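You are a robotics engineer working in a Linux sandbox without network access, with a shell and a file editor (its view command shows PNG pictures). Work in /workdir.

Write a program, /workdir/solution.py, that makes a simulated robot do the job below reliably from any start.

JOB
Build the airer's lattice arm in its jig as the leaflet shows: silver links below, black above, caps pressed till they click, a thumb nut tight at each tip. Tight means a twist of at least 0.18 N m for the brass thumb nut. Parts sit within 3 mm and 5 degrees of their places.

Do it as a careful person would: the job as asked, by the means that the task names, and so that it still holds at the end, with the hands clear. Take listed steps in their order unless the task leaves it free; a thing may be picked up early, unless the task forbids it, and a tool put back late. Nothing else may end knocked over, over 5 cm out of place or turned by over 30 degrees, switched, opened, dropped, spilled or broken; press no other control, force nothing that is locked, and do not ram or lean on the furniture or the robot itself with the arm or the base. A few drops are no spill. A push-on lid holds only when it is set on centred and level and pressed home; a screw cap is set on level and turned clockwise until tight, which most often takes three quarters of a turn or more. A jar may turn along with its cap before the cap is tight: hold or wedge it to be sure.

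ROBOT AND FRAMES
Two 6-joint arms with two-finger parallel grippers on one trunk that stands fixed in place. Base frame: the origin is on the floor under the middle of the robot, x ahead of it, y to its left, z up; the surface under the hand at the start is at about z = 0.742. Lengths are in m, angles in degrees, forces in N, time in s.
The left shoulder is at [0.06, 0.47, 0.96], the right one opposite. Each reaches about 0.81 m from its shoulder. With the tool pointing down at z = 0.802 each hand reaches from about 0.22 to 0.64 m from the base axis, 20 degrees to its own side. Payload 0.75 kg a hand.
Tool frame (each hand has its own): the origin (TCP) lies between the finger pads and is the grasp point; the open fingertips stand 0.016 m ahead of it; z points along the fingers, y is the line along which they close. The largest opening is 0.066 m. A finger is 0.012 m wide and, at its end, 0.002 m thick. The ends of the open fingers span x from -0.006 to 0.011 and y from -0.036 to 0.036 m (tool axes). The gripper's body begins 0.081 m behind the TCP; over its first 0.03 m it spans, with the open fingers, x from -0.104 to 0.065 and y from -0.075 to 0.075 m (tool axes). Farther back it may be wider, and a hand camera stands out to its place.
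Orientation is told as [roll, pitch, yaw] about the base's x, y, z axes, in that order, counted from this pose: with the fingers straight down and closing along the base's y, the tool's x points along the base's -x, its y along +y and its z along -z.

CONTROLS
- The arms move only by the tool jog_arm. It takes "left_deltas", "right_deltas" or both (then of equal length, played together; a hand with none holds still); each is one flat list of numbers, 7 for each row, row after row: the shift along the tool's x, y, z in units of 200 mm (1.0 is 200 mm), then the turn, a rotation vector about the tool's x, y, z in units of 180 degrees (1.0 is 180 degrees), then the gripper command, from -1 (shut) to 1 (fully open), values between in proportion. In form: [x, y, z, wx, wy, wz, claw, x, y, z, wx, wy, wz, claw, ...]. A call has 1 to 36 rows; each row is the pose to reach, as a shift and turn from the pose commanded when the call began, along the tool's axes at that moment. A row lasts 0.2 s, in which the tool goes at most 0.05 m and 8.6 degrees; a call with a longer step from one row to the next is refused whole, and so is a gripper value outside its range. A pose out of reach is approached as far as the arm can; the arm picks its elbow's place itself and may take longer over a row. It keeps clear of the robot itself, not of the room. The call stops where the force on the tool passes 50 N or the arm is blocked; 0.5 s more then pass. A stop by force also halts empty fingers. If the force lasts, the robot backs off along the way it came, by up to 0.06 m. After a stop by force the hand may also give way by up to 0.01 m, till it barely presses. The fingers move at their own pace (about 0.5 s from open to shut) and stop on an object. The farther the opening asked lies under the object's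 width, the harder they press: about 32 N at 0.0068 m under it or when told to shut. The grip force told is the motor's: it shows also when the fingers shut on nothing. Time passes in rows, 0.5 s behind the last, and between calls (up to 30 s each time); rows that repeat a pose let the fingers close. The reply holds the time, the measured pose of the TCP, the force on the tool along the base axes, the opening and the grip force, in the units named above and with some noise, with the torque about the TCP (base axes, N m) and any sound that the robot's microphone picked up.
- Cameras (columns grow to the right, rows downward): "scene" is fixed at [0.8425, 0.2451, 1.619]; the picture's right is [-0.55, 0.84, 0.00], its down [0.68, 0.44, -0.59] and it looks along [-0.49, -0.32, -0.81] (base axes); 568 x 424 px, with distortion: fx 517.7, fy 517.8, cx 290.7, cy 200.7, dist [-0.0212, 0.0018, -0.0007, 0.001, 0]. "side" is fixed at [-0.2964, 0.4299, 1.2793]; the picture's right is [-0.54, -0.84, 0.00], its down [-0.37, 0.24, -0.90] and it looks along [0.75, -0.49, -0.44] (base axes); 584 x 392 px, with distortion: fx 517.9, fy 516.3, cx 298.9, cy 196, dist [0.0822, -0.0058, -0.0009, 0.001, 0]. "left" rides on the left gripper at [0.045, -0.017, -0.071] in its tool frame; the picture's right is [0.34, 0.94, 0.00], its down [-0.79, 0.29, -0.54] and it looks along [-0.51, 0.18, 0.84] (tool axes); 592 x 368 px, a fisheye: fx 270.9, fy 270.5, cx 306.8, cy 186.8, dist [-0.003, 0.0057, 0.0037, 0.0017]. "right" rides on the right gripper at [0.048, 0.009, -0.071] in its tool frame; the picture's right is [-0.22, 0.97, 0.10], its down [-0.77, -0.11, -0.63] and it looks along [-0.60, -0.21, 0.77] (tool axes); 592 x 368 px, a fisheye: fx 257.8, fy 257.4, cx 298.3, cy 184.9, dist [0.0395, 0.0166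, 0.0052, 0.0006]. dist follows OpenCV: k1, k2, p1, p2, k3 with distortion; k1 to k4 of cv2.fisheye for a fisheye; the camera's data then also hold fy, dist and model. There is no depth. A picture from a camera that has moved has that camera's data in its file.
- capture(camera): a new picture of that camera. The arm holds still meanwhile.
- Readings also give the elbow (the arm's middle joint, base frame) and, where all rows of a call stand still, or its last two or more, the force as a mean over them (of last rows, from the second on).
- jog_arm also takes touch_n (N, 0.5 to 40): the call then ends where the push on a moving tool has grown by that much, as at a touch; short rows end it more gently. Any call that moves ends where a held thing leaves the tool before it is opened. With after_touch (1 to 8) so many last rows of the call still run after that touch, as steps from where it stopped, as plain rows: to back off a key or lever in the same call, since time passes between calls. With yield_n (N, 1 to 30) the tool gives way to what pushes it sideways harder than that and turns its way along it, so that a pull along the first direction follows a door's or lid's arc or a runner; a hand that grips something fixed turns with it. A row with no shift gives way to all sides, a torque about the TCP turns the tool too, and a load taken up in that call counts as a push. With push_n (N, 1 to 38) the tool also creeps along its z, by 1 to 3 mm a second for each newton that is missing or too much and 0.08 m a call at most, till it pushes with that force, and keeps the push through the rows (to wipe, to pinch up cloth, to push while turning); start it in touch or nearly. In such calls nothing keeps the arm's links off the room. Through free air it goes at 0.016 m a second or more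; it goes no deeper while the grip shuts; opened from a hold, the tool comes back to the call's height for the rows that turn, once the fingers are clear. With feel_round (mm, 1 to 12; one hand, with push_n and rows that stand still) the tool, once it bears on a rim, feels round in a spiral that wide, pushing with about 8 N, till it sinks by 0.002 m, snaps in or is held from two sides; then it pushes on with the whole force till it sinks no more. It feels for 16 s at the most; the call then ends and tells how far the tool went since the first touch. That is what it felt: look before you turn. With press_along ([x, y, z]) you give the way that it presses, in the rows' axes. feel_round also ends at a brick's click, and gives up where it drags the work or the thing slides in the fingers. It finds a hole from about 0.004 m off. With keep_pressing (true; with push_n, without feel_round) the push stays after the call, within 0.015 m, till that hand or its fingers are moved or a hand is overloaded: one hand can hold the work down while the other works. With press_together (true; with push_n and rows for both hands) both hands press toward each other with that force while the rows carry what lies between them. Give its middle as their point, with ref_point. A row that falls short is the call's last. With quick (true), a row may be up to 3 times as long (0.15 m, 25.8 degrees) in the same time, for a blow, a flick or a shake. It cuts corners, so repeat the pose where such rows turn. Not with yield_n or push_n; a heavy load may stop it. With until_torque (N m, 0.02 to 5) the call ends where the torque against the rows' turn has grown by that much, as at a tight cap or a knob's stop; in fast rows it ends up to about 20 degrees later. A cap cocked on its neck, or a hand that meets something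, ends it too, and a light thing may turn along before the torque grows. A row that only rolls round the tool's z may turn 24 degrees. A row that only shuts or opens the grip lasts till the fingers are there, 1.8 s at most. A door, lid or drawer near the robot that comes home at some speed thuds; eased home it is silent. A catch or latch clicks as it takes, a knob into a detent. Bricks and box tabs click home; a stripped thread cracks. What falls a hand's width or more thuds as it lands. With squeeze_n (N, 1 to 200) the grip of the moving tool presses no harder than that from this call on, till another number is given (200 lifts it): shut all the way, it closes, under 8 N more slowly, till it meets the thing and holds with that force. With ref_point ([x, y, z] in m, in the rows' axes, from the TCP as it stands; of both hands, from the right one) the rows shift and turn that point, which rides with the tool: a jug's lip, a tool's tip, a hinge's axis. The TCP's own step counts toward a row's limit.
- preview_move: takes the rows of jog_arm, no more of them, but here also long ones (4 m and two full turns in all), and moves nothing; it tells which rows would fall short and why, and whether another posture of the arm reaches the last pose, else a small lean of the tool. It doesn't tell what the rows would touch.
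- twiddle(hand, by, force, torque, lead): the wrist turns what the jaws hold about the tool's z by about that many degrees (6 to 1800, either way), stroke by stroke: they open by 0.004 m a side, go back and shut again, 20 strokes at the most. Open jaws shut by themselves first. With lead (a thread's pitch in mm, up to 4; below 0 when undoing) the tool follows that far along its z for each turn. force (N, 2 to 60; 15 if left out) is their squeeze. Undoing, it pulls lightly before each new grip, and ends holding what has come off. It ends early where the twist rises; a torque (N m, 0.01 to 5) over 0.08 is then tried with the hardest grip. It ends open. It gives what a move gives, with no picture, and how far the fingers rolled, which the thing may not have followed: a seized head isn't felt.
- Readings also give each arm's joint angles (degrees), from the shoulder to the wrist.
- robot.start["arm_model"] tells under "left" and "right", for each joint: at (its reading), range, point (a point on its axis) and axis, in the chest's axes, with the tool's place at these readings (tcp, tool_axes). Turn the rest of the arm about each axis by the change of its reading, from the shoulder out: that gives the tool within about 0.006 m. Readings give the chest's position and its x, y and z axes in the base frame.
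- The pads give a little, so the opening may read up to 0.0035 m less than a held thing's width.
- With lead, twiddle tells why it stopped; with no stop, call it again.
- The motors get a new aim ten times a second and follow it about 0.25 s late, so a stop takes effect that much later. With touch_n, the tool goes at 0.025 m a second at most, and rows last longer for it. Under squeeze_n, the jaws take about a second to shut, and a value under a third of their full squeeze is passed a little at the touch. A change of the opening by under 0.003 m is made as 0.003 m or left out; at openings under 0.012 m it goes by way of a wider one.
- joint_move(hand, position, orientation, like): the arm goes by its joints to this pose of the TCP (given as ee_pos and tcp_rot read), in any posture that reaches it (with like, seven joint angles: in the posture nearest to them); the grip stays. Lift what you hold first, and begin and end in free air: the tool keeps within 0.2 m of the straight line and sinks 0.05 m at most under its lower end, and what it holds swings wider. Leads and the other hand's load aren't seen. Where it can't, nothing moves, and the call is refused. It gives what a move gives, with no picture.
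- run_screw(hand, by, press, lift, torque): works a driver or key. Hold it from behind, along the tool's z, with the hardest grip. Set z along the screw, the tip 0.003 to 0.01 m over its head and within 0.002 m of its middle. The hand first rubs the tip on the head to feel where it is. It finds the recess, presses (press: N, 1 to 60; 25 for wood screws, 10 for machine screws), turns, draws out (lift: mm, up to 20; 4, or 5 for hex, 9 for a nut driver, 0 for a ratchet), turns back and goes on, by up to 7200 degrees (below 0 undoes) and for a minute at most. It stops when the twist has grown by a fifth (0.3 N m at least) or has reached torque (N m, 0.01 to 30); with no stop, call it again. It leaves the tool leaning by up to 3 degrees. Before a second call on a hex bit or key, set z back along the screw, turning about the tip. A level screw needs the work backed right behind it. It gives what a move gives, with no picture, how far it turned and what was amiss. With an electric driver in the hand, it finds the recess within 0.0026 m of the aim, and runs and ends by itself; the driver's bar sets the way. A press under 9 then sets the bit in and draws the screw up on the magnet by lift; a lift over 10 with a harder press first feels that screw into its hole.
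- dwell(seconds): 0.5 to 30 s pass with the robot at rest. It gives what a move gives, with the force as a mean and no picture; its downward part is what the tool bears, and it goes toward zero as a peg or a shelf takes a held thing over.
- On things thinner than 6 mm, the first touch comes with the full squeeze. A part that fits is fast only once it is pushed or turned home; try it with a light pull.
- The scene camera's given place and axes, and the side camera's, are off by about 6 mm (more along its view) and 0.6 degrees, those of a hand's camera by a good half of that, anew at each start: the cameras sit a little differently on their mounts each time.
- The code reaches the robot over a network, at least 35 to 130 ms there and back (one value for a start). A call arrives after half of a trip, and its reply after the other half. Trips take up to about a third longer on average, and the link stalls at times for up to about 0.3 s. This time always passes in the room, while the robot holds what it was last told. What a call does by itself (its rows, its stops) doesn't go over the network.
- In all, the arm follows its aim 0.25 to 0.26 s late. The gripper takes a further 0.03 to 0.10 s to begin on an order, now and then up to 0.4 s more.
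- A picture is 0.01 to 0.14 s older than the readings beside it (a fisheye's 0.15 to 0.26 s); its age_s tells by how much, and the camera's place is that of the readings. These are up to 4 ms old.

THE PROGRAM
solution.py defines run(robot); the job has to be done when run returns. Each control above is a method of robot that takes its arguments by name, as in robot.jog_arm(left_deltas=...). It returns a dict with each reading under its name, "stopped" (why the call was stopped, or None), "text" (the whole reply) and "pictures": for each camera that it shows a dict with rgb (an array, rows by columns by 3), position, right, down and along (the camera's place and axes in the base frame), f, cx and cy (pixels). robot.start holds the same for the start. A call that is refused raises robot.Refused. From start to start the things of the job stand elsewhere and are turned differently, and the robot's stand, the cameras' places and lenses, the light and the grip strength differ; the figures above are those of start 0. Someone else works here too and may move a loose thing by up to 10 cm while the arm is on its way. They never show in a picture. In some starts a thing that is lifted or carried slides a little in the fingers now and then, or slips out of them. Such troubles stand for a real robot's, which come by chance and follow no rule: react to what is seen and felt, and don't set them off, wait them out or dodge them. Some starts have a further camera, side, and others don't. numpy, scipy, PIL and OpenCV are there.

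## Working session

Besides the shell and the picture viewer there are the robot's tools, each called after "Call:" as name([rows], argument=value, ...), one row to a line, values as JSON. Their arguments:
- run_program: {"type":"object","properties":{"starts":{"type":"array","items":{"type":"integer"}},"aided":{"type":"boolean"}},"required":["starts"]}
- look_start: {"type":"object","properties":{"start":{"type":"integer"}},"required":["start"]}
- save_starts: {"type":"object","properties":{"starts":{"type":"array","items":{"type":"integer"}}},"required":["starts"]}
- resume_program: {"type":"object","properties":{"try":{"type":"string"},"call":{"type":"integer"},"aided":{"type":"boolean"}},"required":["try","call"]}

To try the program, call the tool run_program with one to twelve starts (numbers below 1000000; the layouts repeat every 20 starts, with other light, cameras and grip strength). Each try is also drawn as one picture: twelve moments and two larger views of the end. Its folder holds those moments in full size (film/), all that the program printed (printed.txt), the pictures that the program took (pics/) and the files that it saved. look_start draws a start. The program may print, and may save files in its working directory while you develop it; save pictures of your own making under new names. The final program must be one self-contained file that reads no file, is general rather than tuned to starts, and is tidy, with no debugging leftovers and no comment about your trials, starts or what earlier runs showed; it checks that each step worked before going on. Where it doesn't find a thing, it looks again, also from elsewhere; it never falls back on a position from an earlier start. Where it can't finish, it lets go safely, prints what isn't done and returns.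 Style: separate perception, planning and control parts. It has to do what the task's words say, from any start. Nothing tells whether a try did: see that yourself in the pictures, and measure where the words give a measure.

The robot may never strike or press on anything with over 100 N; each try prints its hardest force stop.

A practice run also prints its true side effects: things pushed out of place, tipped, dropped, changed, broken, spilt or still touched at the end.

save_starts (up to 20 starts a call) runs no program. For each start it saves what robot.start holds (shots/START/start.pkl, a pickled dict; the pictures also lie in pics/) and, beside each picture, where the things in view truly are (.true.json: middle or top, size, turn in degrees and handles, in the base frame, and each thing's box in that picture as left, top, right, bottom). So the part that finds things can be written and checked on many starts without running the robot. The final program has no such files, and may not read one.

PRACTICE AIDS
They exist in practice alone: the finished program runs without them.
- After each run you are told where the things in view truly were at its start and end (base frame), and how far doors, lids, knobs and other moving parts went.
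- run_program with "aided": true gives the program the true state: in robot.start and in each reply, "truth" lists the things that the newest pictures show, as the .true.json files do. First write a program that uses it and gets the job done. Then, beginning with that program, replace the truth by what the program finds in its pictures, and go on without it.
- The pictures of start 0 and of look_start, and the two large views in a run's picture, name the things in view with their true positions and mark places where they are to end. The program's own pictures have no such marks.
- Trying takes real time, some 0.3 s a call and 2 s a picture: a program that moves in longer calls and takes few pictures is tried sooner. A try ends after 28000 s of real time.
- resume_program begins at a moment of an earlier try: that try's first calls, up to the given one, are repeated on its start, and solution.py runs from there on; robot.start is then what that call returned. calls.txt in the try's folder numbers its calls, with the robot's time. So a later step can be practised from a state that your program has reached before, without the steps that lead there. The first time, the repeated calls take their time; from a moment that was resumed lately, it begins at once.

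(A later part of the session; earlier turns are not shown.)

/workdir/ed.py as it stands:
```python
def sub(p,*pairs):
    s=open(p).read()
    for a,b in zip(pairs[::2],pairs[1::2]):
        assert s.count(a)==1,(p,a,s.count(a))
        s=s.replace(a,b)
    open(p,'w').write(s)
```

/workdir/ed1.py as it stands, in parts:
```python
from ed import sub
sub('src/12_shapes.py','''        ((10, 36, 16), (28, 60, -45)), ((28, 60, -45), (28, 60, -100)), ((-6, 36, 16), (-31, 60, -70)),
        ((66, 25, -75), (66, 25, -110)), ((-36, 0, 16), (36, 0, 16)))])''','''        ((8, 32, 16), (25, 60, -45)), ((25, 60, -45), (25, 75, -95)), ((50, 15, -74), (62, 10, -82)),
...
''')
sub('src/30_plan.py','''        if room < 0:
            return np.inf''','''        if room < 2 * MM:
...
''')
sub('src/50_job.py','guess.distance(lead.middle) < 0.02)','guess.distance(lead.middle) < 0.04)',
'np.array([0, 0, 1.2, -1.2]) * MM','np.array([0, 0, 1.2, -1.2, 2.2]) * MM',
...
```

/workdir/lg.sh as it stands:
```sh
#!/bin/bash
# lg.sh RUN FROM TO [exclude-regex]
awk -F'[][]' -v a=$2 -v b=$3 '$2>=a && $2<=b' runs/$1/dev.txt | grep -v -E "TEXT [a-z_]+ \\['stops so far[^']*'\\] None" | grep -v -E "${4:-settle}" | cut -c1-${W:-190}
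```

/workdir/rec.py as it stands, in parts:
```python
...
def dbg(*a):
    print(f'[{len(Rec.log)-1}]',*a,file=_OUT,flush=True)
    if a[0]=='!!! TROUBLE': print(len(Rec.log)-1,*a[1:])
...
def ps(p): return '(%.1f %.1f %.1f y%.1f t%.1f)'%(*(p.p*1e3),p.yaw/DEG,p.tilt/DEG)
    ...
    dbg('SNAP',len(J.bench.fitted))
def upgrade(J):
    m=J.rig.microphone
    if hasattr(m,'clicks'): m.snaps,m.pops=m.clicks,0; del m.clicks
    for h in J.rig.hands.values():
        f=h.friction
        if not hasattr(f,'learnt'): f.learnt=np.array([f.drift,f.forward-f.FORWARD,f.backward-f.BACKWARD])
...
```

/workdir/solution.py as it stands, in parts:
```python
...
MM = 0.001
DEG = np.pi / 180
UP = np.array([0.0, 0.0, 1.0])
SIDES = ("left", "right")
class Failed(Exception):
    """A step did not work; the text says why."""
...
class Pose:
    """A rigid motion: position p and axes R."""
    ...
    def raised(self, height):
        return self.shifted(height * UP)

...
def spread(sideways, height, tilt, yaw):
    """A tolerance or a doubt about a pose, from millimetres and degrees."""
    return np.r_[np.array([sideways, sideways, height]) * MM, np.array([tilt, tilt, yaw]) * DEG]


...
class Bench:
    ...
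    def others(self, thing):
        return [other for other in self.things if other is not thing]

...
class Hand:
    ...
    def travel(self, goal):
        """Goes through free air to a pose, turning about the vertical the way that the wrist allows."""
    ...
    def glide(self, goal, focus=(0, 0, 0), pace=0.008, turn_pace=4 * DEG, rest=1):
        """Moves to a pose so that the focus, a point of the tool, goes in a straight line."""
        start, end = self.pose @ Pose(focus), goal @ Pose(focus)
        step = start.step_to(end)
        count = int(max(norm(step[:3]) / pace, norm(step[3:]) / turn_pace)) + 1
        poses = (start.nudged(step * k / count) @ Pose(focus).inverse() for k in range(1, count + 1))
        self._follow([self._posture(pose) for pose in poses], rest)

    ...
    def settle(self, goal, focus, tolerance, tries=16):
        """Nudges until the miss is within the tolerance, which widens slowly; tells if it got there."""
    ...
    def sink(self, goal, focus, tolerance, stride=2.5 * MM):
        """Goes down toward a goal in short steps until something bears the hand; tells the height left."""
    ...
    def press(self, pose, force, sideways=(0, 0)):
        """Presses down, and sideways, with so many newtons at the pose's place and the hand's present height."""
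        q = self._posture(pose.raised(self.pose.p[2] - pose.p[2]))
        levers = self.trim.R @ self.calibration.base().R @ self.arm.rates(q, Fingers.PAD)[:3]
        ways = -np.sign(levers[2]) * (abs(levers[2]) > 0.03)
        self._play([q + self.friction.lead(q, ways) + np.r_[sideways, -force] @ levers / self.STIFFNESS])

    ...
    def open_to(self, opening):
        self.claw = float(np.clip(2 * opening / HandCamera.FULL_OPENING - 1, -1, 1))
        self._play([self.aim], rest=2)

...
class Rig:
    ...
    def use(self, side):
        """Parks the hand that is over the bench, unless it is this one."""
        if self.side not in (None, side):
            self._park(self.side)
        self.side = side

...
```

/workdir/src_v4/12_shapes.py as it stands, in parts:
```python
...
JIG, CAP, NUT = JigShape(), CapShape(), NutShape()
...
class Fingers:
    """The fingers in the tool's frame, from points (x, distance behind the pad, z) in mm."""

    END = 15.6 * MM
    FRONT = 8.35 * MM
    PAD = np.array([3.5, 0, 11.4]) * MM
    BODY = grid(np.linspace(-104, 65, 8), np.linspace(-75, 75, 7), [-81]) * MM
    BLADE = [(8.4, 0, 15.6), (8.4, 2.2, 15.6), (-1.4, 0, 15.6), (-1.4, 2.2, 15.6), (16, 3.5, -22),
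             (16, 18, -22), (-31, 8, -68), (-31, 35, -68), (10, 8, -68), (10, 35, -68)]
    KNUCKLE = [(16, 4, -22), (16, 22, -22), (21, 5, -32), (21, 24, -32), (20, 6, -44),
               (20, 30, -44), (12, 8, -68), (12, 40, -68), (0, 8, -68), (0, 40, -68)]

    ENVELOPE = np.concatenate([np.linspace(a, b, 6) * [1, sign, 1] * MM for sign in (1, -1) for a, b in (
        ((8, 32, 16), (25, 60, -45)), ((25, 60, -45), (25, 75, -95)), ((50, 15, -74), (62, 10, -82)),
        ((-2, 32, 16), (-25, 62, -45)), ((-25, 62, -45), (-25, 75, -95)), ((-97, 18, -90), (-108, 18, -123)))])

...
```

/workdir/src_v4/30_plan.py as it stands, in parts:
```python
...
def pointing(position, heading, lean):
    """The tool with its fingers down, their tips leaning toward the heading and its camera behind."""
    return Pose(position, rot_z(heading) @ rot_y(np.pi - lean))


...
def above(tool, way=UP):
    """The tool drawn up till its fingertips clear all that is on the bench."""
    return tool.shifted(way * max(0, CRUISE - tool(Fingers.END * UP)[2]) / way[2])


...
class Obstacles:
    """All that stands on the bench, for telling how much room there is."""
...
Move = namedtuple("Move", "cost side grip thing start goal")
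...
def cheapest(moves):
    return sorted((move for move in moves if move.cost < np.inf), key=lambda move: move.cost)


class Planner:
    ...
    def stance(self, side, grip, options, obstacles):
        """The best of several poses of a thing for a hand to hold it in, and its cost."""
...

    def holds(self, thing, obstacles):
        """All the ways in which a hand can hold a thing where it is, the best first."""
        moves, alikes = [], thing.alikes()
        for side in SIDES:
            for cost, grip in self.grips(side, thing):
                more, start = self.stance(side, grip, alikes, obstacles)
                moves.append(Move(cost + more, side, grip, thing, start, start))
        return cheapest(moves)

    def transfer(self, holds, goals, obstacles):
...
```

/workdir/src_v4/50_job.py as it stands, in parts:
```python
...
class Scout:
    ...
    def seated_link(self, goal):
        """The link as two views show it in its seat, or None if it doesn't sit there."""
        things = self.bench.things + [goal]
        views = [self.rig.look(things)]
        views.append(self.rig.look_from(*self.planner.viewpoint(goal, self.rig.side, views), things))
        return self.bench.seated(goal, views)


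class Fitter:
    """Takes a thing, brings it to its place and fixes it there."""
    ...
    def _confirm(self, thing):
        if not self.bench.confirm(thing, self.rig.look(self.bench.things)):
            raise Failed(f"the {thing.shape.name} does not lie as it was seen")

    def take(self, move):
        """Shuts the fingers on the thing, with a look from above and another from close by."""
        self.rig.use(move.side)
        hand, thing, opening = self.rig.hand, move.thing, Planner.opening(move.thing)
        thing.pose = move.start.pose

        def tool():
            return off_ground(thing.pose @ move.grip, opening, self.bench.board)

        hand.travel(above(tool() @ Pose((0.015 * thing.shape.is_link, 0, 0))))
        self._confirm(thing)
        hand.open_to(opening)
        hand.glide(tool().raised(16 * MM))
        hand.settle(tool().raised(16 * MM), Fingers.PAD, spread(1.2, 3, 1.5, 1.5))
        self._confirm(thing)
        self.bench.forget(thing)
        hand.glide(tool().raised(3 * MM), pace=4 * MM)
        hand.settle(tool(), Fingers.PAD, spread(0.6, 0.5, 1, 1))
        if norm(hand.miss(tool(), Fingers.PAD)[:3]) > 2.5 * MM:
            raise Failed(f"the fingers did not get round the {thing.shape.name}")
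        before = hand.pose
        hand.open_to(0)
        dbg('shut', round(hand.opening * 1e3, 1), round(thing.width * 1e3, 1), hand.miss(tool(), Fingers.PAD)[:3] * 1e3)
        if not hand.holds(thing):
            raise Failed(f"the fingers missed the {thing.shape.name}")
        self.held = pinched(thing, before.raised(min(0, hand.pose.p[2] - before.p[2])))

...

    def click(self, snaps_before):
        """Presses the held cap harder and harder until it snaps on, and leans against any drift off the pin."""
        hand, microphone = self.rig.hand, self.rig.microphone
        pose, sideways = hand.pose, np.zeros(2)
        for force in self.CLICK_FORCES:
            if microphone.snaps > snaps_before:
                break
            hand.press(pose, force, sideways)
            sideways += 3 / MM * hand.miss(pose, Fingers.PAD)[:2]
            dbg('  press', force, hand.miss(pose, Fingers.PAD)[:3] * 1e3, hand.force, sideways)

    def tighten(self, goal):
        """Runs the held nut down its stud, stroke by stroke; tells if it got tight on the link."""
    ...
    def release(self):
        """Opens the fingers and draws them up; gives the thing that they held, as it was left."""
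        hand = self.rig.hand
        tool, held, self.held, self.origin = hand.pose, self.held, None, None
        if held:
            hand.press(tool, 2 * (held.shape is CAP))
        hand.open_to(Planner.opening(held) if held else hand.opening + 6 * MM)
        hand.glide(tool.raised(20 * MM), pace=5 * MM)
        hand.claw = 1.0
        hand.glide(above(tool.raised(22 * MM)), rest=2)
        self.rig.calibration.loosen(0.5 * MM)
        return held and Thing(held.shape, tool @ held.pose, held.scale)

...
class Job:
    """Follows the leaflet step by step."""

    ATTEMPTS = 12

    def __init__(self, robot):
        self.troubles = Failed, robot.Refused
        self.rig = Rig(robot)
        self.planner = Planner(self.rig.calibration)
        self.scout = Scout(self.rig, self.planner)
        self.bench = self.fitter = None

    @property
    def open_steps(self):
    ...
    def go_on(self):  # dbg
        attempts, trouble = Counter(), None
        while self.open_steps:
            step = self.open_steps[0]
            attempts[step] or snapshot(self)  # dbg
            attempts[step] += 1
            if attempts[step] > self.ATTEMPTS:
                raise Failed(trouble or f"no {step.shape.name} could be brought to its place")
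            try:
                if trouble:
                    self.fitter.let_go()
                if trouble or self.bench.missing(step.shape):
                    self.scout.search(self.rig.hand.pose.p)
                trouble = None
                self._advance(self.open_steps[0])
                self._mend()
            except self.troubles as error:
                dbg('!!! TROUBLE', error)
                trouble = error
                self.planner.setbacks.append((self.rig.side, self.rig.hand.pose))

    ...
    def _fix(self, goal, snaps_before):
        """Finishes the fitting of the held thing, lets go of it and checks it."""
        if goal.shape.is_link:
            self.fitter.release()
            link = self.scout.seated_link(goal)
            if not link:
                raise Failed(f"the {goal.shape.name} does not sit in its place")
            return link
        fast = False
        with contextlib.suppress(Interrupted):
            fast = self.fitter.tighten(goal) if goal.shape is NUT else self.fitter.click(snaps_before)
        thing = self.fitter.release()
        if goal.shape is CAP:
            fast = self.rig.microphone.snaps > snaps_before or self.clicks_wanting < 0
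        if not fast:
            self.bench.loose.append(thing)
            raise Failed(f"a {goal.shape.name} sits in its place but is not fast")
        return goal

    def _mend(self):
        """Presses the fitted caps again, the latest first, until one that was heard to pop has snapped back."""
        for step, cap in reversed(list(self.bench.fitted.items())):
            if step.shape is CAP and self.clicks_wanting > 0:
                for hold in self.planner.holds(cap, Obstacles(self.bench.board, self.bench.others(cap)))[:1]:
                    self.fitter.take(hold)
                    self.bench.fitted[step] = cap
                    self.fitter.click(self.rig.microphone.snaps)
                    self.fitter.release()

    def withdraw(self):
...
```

```bash
cd /workdir && ./lg.sh 023_start12 835 1150 'settle|look|sink|wind' | cut -c1-230 | head -90; cat t45.py
```

```text
[845] left 1.7 entry 11.5
[846] TEXT jog_arm ['heard: snap'] None
[846]   press 2 [0.48 0.24 1.08] [-1.7  0.   8.3] [1.45 0.71]
[850] SNAP 16
[850] === PLAN thumb nut left 0.1 lean 0 [ 3.5  0.  19.1] True (-110.2 171.5 -6.9 y-60.0 t0.0) (0.5 186.3 23.6 y-45.0 t0.0)
[853] confirm thumb nut 50 0.98 [ 0.42  1.26 -0.55] [0.06 0.28 0.  ] [0. 0. 0.] 1.0
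[858] confirm thumb nut 46 0.87 [ 0.15 -0.22 -0.25] [0.19 0.01 0.  ] [ 0. -0.  0.] 1.0
[863] shut 24.6 26.8 [-0.32  0.52  0.08]
[865] track 27 0.75 [-0.13 -0.2   0.  ] | slid 29 0.78 [ 0.86 -0.03 -1.09] [ 0.   -1.23  0.  ] 
[867] TEXT jog_arm ['stopped in row 8 (left hand): the held thing left the tool; the commanded pose is now the measured one'] stopped in row 8 (left hand): the held thing left the tool; the 
[867] !!! TROUBLE the left hand was stopped: stopped in row 8 (left hand): the held thing left the tool; the commanded pose is now the measured one
[874] follow thumb nut (-26.0 182.0 -6.8 y0.0 t0.0) 0.57
[881] identify thumb nut [(113, 0.9, '(-25.5 178.8 5.2 y6.2 t26.5)'), (123, 0.92, '(-25.4 178.9 5.2 y-166.5 t26.7)'), (36, 0.34, '(-27.5 182.2 4.1 y-166.5 t0.0)')]
[881]   colour 0.74 (-25.4 178.9 5.2 y-166.5 t26.7)
[881] === PLAN thumb nut left 23.6 lean 17 [-2.58  6.1  16.38] False (-25.4 178.9 5.2 y-166.5 t26.7) (-121.5 51.3 -5.3 y-172.8 t6.7)
[884] confirm thumb nut 68 0.96 [-0.05  0.08  0.05] [-0.1   0.12  0.01] [ 0.   -0.    0.25] 1.0
[888] confirm thumb nut 56 0.84 [ 0.01 -0.25 -0.09] [-0.84 -0.02  0.  ] [ 0.  -0.   0.2] 1.0
[905] !!! TROUBLE the fingers did not get round the thumb nut
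[906] TEXT jog_arm ['stopped in row 1 (left hand): the force on the tool passed its limit at 61 N (the readings are from after the stop); the commanded pose is now the measured one'] stopped
[906] !!! TROUBLE the left hand was stopped: stopped in row 1 (left hand): the force on the tool passed its limit at 61 N (the readings are from after the stop); the commanded pose is now th
[912] follow thumb nut (-22.0 180.0 -6.8 y0.0 t0.0) 0.53
[919] identify thumb nut [(93, 0.95, '(-25.3 178.9 1.7 y3.9 t4.3)'), (93, 0.95, '(-25.3 178.9 1.7 y3.9 t4.3)'), (76, 0.85, '(-25.9 179.2 1.3 y3.9 t0.0)')]
[919]   colour 0.73 (-25.3 178.9 1.7 y3.9 t4.3)
[919] === PLAN thumb nut right 6.9 lean 0 [ 3.5  0.  19.1] False (-130.1 -214.6 -6.9 y45.0 t0.0) (-121.9 -8.0 -6.8 y60.0 t0.0)
[922] confirm thumb nut 51 1.0 [-0.26 -1.7  -0.33] [-0.03 -0.18  0.  ] [ 0. -0. -0.] 1.0
[928] confirm thumb nut 51 0.94 [0.21 0.2  0.06] [0.17 0.07 0.  ] [ 0. -0. -0.] 1.0
[937] shut 24.9 26.8 [-0.03  0.24  0.29]
[939] track 29 0.78 [ 0.14 -0.05  0.  ] | slid 28 0.78 [ 0.22  0.05 -0.1 ] [-0.   -0.77 -0.  ] 
[943] track 29 0.78 [-0.   -0.08  0.  ] | slid 27 0.75 [ 0.07  0.04 -0.1 ] [-0.   -0.94 -0.  ] 
[951] left 0.1 entry 4.0
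[962] identify thumb nut [(126, 0.97, '(-119.5 -4.5 -6.1 y-8.5 t2.5)'), (130, 0.98, '(-119.4 -4.4 -6.2 y-129.8 t2.5)'), (120, 0.92, '(-119.7 -4.2 -6.4 y-129.8 t0.0)')]
[962]   colour 0.97 (-119.7 -4.2 -6.4 y-129.8 t0.0)
[962] === PLAN thumb nut left 1.7 lean 0 [ 3.5  0.  19.1] True (-119.7 -4.2 -6.4 y-69.8 t0.0) (0.5 186.3 23.6 y-15.0 t0.0)
[965] confirm thumb nut 51 0.98 [-0.01  0.24 -0.17] [0.14 0.66 0.  ] [-0. -0. -0.] 1.0
[969] confirm thumb nut 50 0.94 [ 0.09 -0.35 -0.13] [0.38 0.2  0.  ] [-0. -0.  0.] 1.0
[977] shut 25.5 26.8 [-0.16  0.36 -1.24]
[979] track 29 0.81 [ 1.02  0.25 -0.  ] | slid 29 0.81 [ 0.41 -0.07  0.85] [ 0.   -0.39  0.  ] 
[983] track 31 0.86 [ 0.02  0.11 -0.  ] | slid 31 0.86 [-0.32 -0.04  0.49] [ 0.    0.03 -0.  ] 
[994] left 15.4 entry 14.4
[996] track 31 0.86 [ 0.01  0.01 -0.  ] | slid 30 0.81 [ 0.04 -0.01 -0.02] [ 0.    0.68 -0.  ] 
[1007] left 15.5 entry 14.4
[1009] track 31 0.86 [-0.01  0.   -0.  ] | slid 33 0.89 [ 0.03 -0.01 -0.04] [ 0.    0.76 -0.  ] 
[1019] left 8.9 entry 14.4
[1023] NUT (1.1 186.6 31.6 y0.0 t0.1) (0.5 186.3 23.6 y-15.0 t0.0) 45 0.83
[1034] NUT (1.2 187.3 31.1 y-0.0 t0.1) (0.5 186.3 23.6 y-15.0 t0.0) 44 0.8
[1052] NUT (0.7 186.8 30.4 y0.0 t0.1) (0.5 186.3 23.6 y-15.0 t0.0) 43 0.78
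[1062] NUT (0.5 186.3 29.2 y0.0 t0.1) (0.5 186.3 23.6 y-15.0 t0.0) 48 0.87
[1073] NUT (0.6 186.6 28.3 y0.0 t0.1) (0.5 186.3 23.6 y-15.0 t0.0) 46 0.84
[1087] NUT (0.7 186.3 27.4 y-0.0 t0.2) (0.5 186.3 23.6 y-15.0 t0.0) 44 0.79
[1097] NUT (0.7 186.3 26.1 y-0.0 t0.2) (0.5 186.3 23.6 y-15.0 t0.0) 43 0.78
[1122] SNAP 17
[1122] === PLAN thumb nut left 55.4 lean 0 [ 3.5  0.  19.1] False (-25.3 178.9 1.7 y153.9 t4.3) (-121.9 -8.0 -6.8 y-60.0 t0.0)
[1124] confirm thumb nut 42 0.98 [-0.04  0.04 -0.02] [-0.03  0.03  0.  ] [ 0.  0. -0.] 0.56
[1127] confirm thumb nut 39 0.98 [ 0.    0.04 -0.01] [-0.02  0.08  0.  ] [0. 0. 0.] 0.53
[1144] !!! TROUBLE the fingers did not get round the thumb nut
[1145] TEXT jog_arm ['stopped in row 2 (left hand): the force on the tool passed its limit at 52 N (the readings are from after the stop); the commanded pose is now the measured one'] stoppe
[1145] !!! TROUBLE the left hand was stopped: stopped in row 2 (left hand): the force on the tool passed its limit at 52 N (the readings are from after the stop); the commanded pose is now t
from dev import *
R=Run(sys.argv[1]); ids=[int(a) for a in sys.argv[2:]]
show(R,[min(R.K,key=lambda k:abs(k-i)) for i in ids],n=2,s=1.4)
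```

```bash
cd /workdir && python t45.py 023_start12 878 884 888 916 1124 1127; ./lg.sh 023_start12 888 907 '' | cut -c1-150;  ./lg.sh 023_start12 888 907 'zzz' | cut -c1-150
```

```text
[888] look left True 72 1.0 [-0.23  0.2  -0.15] [0.03 0.04 0.01]
[888] confirm thumb nut 56 0.84 [ 0.01 -0.25 -0.09] [-0.84 -0.02  0.  ] [ 0.  -0.   0.2] 1.0
[905] !!! TROUBLE the fingers did not get round the thumb nut
[906] TEXT jog_arm ['stopped in row 1 (left hand): the force on the tool passed its limit at 61 N (the readings are from after the stop); the commande
[906] !!! TROUBLE the left hand was stopped: stopped in row 1 (left hand): the force on the tool passed its limit at 61 N (the readings are from after
[888] look left True 72 1.0 [-0.23  0.2  -0.15] [0.03 0.04 0.01]
[888] confirm thumb nut 56 0.84 [ 0.01 -0.25 -0.09] [-0.84 -0.02  0.  ] [ 0.  -0.   0.2] 1.0
[889]   settle [ -0.58   0.38 -15.45] [ 0.35  0.28 -0.32]
[890]   settle [ -0.88   0.55 -15.37] [ 0.48  0.38 -0.53]
[891]   settle [ -1.05   0.62 -15.39] [ 0.51  0.38 -0.59]
[892]   settle [ -1.06   0.94 -15.31] [ 0.57  0.43 -0.59]
[893]   settle [ -1.11   1.04 -15.32] [ 0.57  0.45 -0.62]
[894]   settle [ -1.22   1.06 -15.29] [ 0.6   0.48 -0.63]
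[895]   settle [ -1.33   1.2  -15.33] [ 0.63  0.51 -0.63]
[896]   settle [ -1.5    1.31 -15.31] [ 0.67  0.55 -0.63]
[897]   settle [ -1.82   1.29 -15.6 ] [ 0.7   0.6  -0.65]
[898]   settle [ -1.99   1.4  -15.58] [ 0.74  0.64 -0.65]
[899]   settle [ -2.07   1.47 -15.59] [ 0.76  0.64 -0.71]
[900]   settle [ -2.16   1.52 -15.61] [ 0.93  0.52 -0.72]
[901]   settle [ -2.35   1.61 -15.61] [ 1.    0.56 -0.8 ]
[902]   settle [ -2.43   1.6  -15.53] [ 1.    0.56 -0.8 ]
[903]   settle [ -2.53   1.63 -15.5 ] [ 1.03  0.59 -0.81]
[904]   settle [ -2.64   1.76 -15.54] [ 1.06  0.62 -0.81]
[905] !!! TROUBLE the fingers did not get round the thumb nut
[906] TEXT jog_arm ['stopped in row 1 (left hand): the force on the tool passed its limit at 61 N (the readings are from after the stop); the commande
[906] !!! TROUBLE the left hand was stopped: stopped in row 1 (left hand): the force on the tool passed its limit at 61 N (the readings are from after
```

View /workdir/v/a.png

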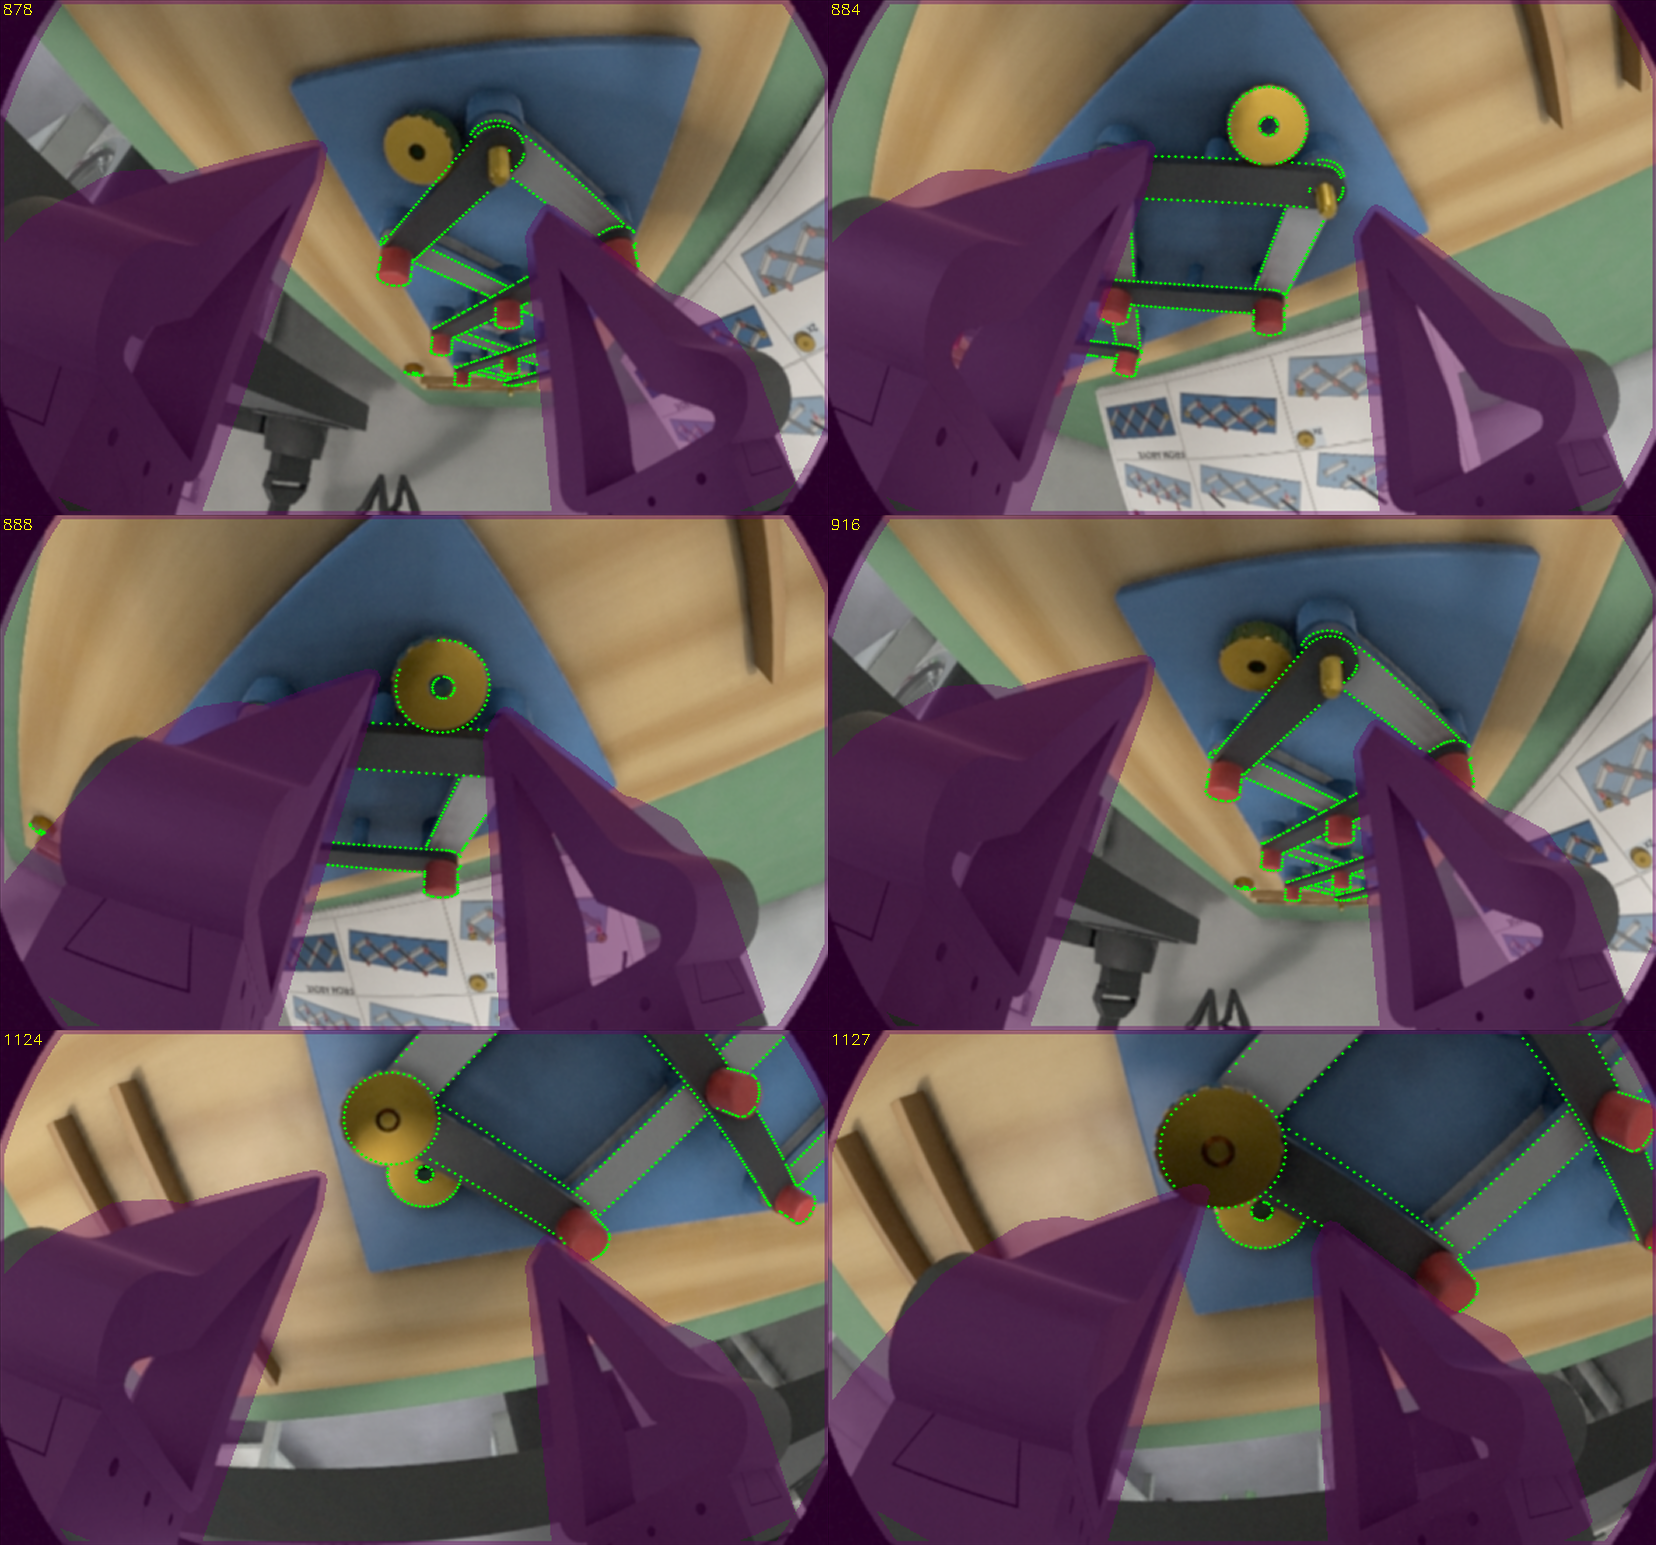

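```bash
cd /workdir
for f in runs/*/dev.txt; do grep -H "TEXT.*held thing left" $f | cut -c1-110; done; for x in "023_start14 88 135" "023_start12 292 330"; do ./lg.sh $x 'settle|look|sink|wind' | cut -c1-200; echo; done;  ./lg.sh 023_start14 160 300 'settle|look|sink|wind' | cut -c1-200
```

```text
runs/014_start0/dev.txt:[69] TEXT jog_arm ['stopped in row 3 (left hand): the held thing left the tool; the co
runs/020_start11/dev.txt:[102] TEXT jog_arm ['stopped in row 10 (left hand): the held thing left the tool; the
runs/023_start12/dev.txt:[303] TEXT jog_arm ['stopped in row 1 (right hand): the held thing left the tool; the
runs/023_start12/dev.txt:[867] TEXT jog_arm ['stopped in row 8 (left hand): the held thing left the tool; the 
runs/023_start14/dev.txt:[95] TEXT jog_arm ['stopped in row 5 (left hand): the held thing left the tool; the c
[89] confirm long silver link 159 0.93 [0.1  0.1  0.09] [0.11 0.11 0.  ] [ 0.01 -0.    0.02] 0.7
[92] shut 13.9 15.4 [-0.18  0.18 -0.14]
[94] track 95 0.9 [ 0.04 -0.02 -0.  ] | slid 92 0.88 [-0.03  0.08  0.24] [-0.   -0.09 -0.03] 
[95] TEXT jog_arm ['stopped in row 5 (left hand): the held thing left the tool; the commanded pose is now the measured one'] stopped in row 5 (left hand): the held thing left the tool; the c
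[95] !!! TROUBLE the left hand was stopped: stopped in row 5 (left hand): the held thing left the tool; the commanded pose is now the measured one
[102] follow long silver link (-22.0 316.0 7.6 y90.0 t0.0) 0.55
[107] identify long silver link [(317, 0.88, '(-23.1 315.3 8.3 y89.5 t1.9)'), (317, 0.88, '(-23.1 315.3 8.3 y89.5 t1.9)'), (313, 0.87, '(-23.1 315.3 8.4 y89.5 t0.0)')]
[107]   colour 0.89 (-23.1 315.3 8.4 y89.5 t0.0)
[107] === PLAN long silver link left 0.9 lean 5 [-36.06   0.    13.01] True (-23.1 315.3 8.4 y89.5 t0.0) (0.0 55.4 13.2 y-50.0 t0.0)
[110] confirm long silver link 150 0.89 [ 0.09  0.06 -0.07] [ 0.26 -0.03  0.01] [-0.    0.    0.01] 0.95
[113] confirm long silver link 152 0.88 [-0.19 -0.01 -0.04] [ 0.13 -0.05  0.01] [ 0.    0.   -0.04] 0.75
[120] shut 13.9 15.4 [-0.21 -0.37  0.77]
[122] track 84 0.8 [-0.16 -0.12 -0.  ] | slid 83 0.8 [-0.4   0.14  0.18] [-0.   -0.66 -0.04] 
[126] track 91 0.84 [0.1  0.02 0.  ] | slid 89 0.85 [ 0.11 -0.05 -0.2 ] [ 0.   -0.1   0.07] 

[300] shut 15.9 17.2 [-0.49  0.34 -0.19]
[302] track 24 0.24 [ 0.85 -0.39 -0.  ] | slid 46 0.41 [ 0.92 -0.02  2.43] [ 0.   -6.32 -0.1 ] SLID
[303] TEXT jog_arm ['stopped in row 1 (right hand): the held thing left the tool; the commanded pose is now the measured one'] stopped in row 1 (right hand): the held thing left the tool; th
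[303] !!! TROUBLE the right hand was stopped: stopped in row 1 (right hand): the held thing left the tool; the commanded pose is now the measured one
[310] follow long black link (-28.0 -312.0 6.9 y96.0 t0.0) 0.48
[315] identify long black link [(324, 0.89, '(-28.3 -311.9 6.5 y94.9 t0.3)'), (326, 0.89, '(-28.3 -311.9 6.4 y94.9 t0.5)'), (322, 0.88, '(-28.3 -311.9 6.5 y94.9 t0.0)')]
[315]   colour 0.99 (-28.3 -311.9 6.5 y94.9 t0.0)
[315] === PLAN long black link right 1.9 lean 20 [-43.85   0.    13.49] True (-28.3 -311.9 6.5 y94.9 t0.0) (0.1 -62.5 19.2 y50.0 t0.0)
[317] confirm long black link 139 0.96 [-0.1   0.58 -0.04] [-0.1   0.18 -0.  ] [-0.   -0.    0.03] 1.0
[320] confirm long black link 122 0.86 [ 0.17 -0.45  0.03] [ 0.17 -0.05 -0.01] [-0.    0.   -0.11] 1.0
[329] shut 15.9 17.2 [0.07 0.37 0.37]

[162] track 34 0.54 [ 0.1   0.01 -0.01] | slid 35 0.58 [0.51 0.06 0.2 ] [-0.01  0.75 -0.05] 
[173] left 3.7 entry 4.2
[175] track 45 0.7 [-0.31 -0.03  0.01] | slid 46 0.73 [-0.42  0.18  0.65] [0.03 0.13 0.11] 
[187] left 5.4 entry 4.2
[189] track 45 0.71 [-0.1   0.07 -0.  ] | slid 47 0.73 [-0.1   0.04  0.39] [-0.01  0.2  -0.03] 
[201] left 3.8 entry 4.2
[203] track 42 0.69 [ 0.2  -0.03 -0.01] | slid 44 0.7 [0.08 0.04 0.08] [-0.   -0.08 -0.02] 
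[228] left 3.6 entry 4.2
[230] track 41 0.66 [-0.06 -0.   -0.  ] | slid 41 0.65 [-0.38  0.14  0.68] [ 0.02 -0.12  0.05] 
[244] left 4.8 entry 4.2
[244] !!! TROUBLE the short silver link did not go down in its place
[258] follow short silver link (-118.0 314.0 7.6 y90.0 t0.0) 0.52
[263] identify short silver link [(202, 0.94, '(-118.1 313.0 8.3 y90.5 t0.6)'), (202, 0.94, '(-118.1 313.0 8.3 y90.5 t0.6)'), (199, 0.93, '(-118.1 313.0 8.3 y90.5 t0.0)')]
[263]   colour 0.83 (-118.1 313.0 8.3 y-89.5 t0.0)
[263] === PLAN short silver link left 6.1 lean 0 [ 1.09  0.   12.6 ] False (-118.1 313.0 8.3 y-89.5 t0.0) (-141.7 -20.0 -1.1 y-90.0 t0.0)
[265] confirm short silver link 104 0.9 [ 0.11 -0.17  0.12] [ 0.13 -0.67 -0.  ] [ 0.   -0.   -0.06] 0.75
[268] confirm short silver link 108 0.91 [-0.02  0.28  0.15] [ 0.1  -0.11  0.  ] [-0. -0. -0.] 0.6
[273] shut 13.9 15.4 [-0.05  0.53  0.87]
[275] track 70 0.88 [-0.11  0.07 -0.01] | slid 70 0.86 [-0.21  0.04  0.45] [-0.  -0.3 -0. ] 
[279] track 69 0.86 [ 0.02  0.01 -0.  ] | slid 69 0.86 [-0.03  0.04  0.18] [ 0.   -0.2   0.04] 
[286] left 0.0 entry 4.0
[295] identify short silver link [(192, 0.86, '(-142.2 -18.3 -0.9 y90.0 t0.4)'), (193, 0.87, '(-142.2 -18.3 -0.9 y90.0 t0.4)'), (191, 0.86, '(-142.2 -18.3 -0.9 y90.0 t0.0)')]
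[295]   colour 0.74 (-142.2 -18.3 -0.9 y-90.0 t0.0)
[295] === PLAN short silver link right 0.7 lean 0 [ 3.73  0.   12.6 ] True (-142.2 -18.3 -0.9 y-90.0 t0.0) (-23.2 -138.5 13.2 y-50.0 t0.0)
[299] confirm short silver link 110 0.94 [-0.15  0.03 -0.03] [-0.07  0.03  0.  ] [ 0.   -0.   -0.04] 0.91
```

```bash
cd /workdir && python - <<'E'
from ed import sub
sub('src/12_shapes.py','''    PAD = np.array([3.5, 0, 11.4]) * MM
''','''    PAD = np.array([3.5, 0, 11.4]) * MM
    CORNER = np.array([FRONT, 0, END])
''')
sub('src/30_plan.py','''    def holds(self, thing, obstacles):
        """All the ways in which a hand can hold a thing where it is, the best first."""
        moves, alikes = [], thing.alikes()
        for side in SIDES:
            for cost, grip in self.grips(side, thing):
                more, start = self.stance(side, grip, alikes, obstacles)
                moves.append(Move(cost + more, side, grip, thing, start, start))
        return cheapest(moves)
''','''    def holds(self, thing, obstacles, grips=None):
        """All the ways in which a hand can hold a thing where it is, the best first."""
        moves, alikes = [], thing.alikes()
        for side in SIDES:
            for cost, grip in grips or self.grips(side, thing):
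                more, start = self.stance(side, grip, alikes, obstacles)
                moves.append(Move(cost + more, side, grip, thing, start, start))
        return cheapest(moves)

    def stamps(self, cap, bench):
        """The ways to set the corner of the shut fingertips on a cap's top, the best first."""
        top = CAP.height * cap.scale * UP
        grips = [((lean / (15 * DEG)) ** 2, pointing(top, 0, lean) @ Pose(-Fingers.CORNER)) for lean in self.LEANS[1:]]
        return self.holds(cap, Obstacles(bench.board, bench.others(cap)), grips)
''')
sub('src/50_job.py','''        hand.settle(tool(), Fingers.PAD, spread(0.6, 0.5, 1, 1))
        if norm''','''        if hand.miss(tool(), Fingers.PAD)[2] > -7 * MM:
            hand.settle(tool(), Fingers.PAD, spread(0.6, 0.5, 1, 1))
        if norm''',
'''    def click(self, snaps_before):
        """Presses the held cap harder and harder until it snaps on, and leans against any drift off the pin."""
        hand, microphone = self.rig.hand, self.rig.microphone
        pose, sideways = hand.pose, np.zeros(2)
        for force in self.CLICK_FORCES:
            if microphone.snaps > snaps_before:
                break
            hand.press(pose, force, sideways)
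            sideways += 3 / MM * hand.miss(pose, Fingers.PAD)[:2]
            dbg('  press', force, hand.miss(pose, Fingers.PAD)[:3] * 1e3, hand.force, sideways)
''','''    def click(self, snaps_before, travel):
        """Presses a cap harder and harder until it snaps on or the hand has sunk so far, and leans against drift."""
        hand = self.rig.hand
        pose, sideways = hand.pose, np.zeros(2)
        with contextlib.suppress(Interrupted):
            for force in self.CLICK_FORCES:
                miss = hand.miss(pose, Fingers.PAD)
                dbg('  press', force - 4, miss[:3] * 1e3, hand.force, sideways)
                if self.rig.microphone.snaps > snaps_before or miss[2] > travel:
                    break
                sideways += 3 / MM * miss[:2]
                hand.press(pose, force, sideways)

    def stamp(self, move):
        """Presses a cap on its pin with the shut fingertips, which push harder than the pads can by friction."""
        self.rig.use(move.side)
        hand, cap, snaps = self.rig.hand, move.thing, self.rig.microphone.snaps
        cap.pose = move.start.pose
        hand.travel(above(cap.pose @ move.grip))
        self._confirm(cap)
        tool, tolerance = cap.pose @ move.grip, spread(0.7, 1, 2, 5)
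        hand.open_to(0)
        hand.glide(tool.raised(7 * MM))
        hand.settle(tool.raised(5 * MM), Fingers.CORNER, tolerance)
        hand.sink(tool, Fingers.CORNER, tolerance)
        self.click(snaps, travel=7 * MM)
        self.release()
''',
'''        if held:
            hand.press(tool, 2 * (held.shape is CAP))
''','''        hand.press(tool, 2 if held and held.shape is CAP else 0)
''',
'''        """Finishes the fitting of the held thing, lets go of it and checks it."""
        if goal.shape.is_link:
            self.fitter.release()
            link = self.scout.seated_link(goal)
            if not link:
                raise Failed(f"the {goal.shape.name} does not sit in its place")
            return link
        fast = False
        with contextlib.suppress(Interrupted):
            fast = self.fitter.tighten(goal) if goal.shape is NUT else self.fitter.click(snaps_before)
        thing = self.fitter.release()
        if goal.shape is CAP:
            fast = self.rig.microphone.snaps > snaps_before or self.clicks_wanting < 0
        if not fast:
            self.bench.loose.append(thing)
            raise Failed(f"a {goal.shape.name} sits in its place but is not fast")
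        return goal

    def _mend(self):
        """Presses the fitted caps again, the latest first, until one that was heard to pop has snapped back."""
        for step, cap in reversed(list(self.bench.fitted.items())):
            if step.shape is CAP and self.clicks_wanting > 0:
                for hold in self.planner.holds(cap, Obstacles(self.bench.board, self.bench.others(cap)))[:1]:
                    self.fitter.take(hold)
                    self.bench.fitted[step] = cap
                    self.fitter.click(self.rig.microphone.snaps)
                    self.fitter.release()
''','''        """Finishes the fitting of the held thing and lets go of it; gives the thing as it sits."""
        if goal.shape is CAP:
            self.fitter.click(snaps_before, travel=3 * MM)
            self.fitter.release()
            return goal
        if goal.shape is NUT:
            tight = False
            with contextlib.suppress(Interrupted):
                tight = self.fitter.tighten(goal)
            nut = self.fitter.release()
            if not tight:
                self.bench.loose.append(nut)
                raise Failed("a thumb nut is on its stud but not tight")
            return goal
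        self.fitter.release()
        link = self.scout.seated_link(goal)
        if not link:
            raise Failed(f"the {goal.shape.name} does not sit in its place")
        return link

    def _make_up_clicks(self):
        """Stamps the fitted caps, the latest first, while one has not snapped on or has popped off again."""
        for step, cap in reversed(list(self.bench.fitted.items())):
            if step.shape is CAP and self.clicks_wanting > 0 and self.stamped[step] < self.STAMPS:
                self.stamped[step] += 1
                for move in self.planner.stamps(cap, self.bench)[:1]:
                    dbg('=== STAMP', move.side, round(move.cost, 1), 'lean', round(180 - move.grip.tilt / DEG), ps(move.start.pose))
                    self.fitter.stamp(move)
''',
'''    ATTEMPTS = 12
''','''    ATTEMPTS = 12
    STAMPS = 3
''',
'''        self.bench = self.fitter = None
''','''        self.bench = self.fitter = None
        self.stamped = Counter()
''','self._mend()','self._make_up_clicks()')
sub('rec.py','''def upgrade(J):
''','''def upgrade(J):
    if not hasattr(J,'stamped'): J.stamped=Counter()
''')
E
./mk.sh dev /workdir/runs/023_start40/snap402.pkl 5
cat >> solution.py <<'E'
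_click=Fitter.click
def _c(s,n,travel):
    if travel>5*MM: _click(s,n,travel)
Fitter.click=_c
E
```

```text
(no output)
```

Call:
resume_program(try="023_start40", call=402, aided=false)

```text
start 40: the program ran to its end; ended at 1126 s after 409 calls; force stops 1, the hardest at 50 N; side effects: none; picture: runs/024_start40/film.png
truly, at the start (base frame, m): long silver link middle [0.459, 0.272, 0.773], turned 99.0 degrees; long silver link middle [0.427, 0.278, 0.773], turned 100.0 degrees; short silver link middle [0.371, 0.269, 0.775], turned 57.0 degrees; short silver link middle [0.318, 0.275, 0.775], turned -93.0 degrees; long black link middle [0.49, -0.329, 0.769], turned 99.0 degrees; long black link middle [0.442, -0.324, 0.769], turned 92.0 degrees; short black link middle [0.396, -0.327, 0.769], turned -69.0 degrees; short black link middle [0.346, -0.328, 0.769], turned -104.0 degrees; red pivot cap middle [0.305, 0.079, 0.759], turned -165.0 degrees; red pivot cap middle [0.272, -0.043, 0.748], turned 62.0 degrees; red pivot cap middle [0.309, -0.051, 0.759], turned -50.0 degrees; red pivot cap middle [0.323, -0.123, 0.759], turned -29.0 degrees; red pivot cap middle [0.342, 0.038, 0.759], turned 68.0 degrees; red pivot cap middle [0.366, 0.013, 0.759], turned 56.0 degrees; brass thumb nut middle [0.29, 0.167, 0.759], turned 177.0 degrees; red pivot cap middle [0.344, -0.063, 0.759], turned -175.0 degrees
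truly, at the end (base frame, m): long silver link middle [0.46, -0.083, 0.78], turned 132.0 degrees; long silver link middle [0.456, 0.031, 0.78], turned 132.0 degrees; short silver link middle [0.477, 0.117, 0.781], turned -47.0 degrees; short silver link middle [0.44, -0.169, 0.781], turned 132.0 degrees; long black link middle [0.46, -0.083, 0.78], turned 52.0 degrees; long black link middle [0.456, 0.031, 0.78], turned 52.0 degrees; short black link middle [0.429, 0.115, 0.78], turned -127.0 degrees; short black link middle [0.488, -0.167, 0.78], turned -128.0 degrees; red pivot cap middle [0.502, 0.09, 0.789], turned -178.0 degrees; red pivot cap middle [0.506, -0.025, 0.789], turned -64.0 degrees; red pivot cap middle [0.411, -0.027, 0.79], turned -69.0 degrees; red pivot cap middle [0.323, -0.123, 0.759], turned -29.0 degrees; red pivot cap middle [0.406, 0.086, 0.789], turned 3.0 degrees; red pivot cap middle [0.456, 0.031, 0.789], turned 67.0 degrees; brass thumb nut middle [0.29, 0.167, 0.759], turned 177.0 degrees; red pivot cap middle [0.344, -0.063, 0.759], turned -175.0 degrees
```

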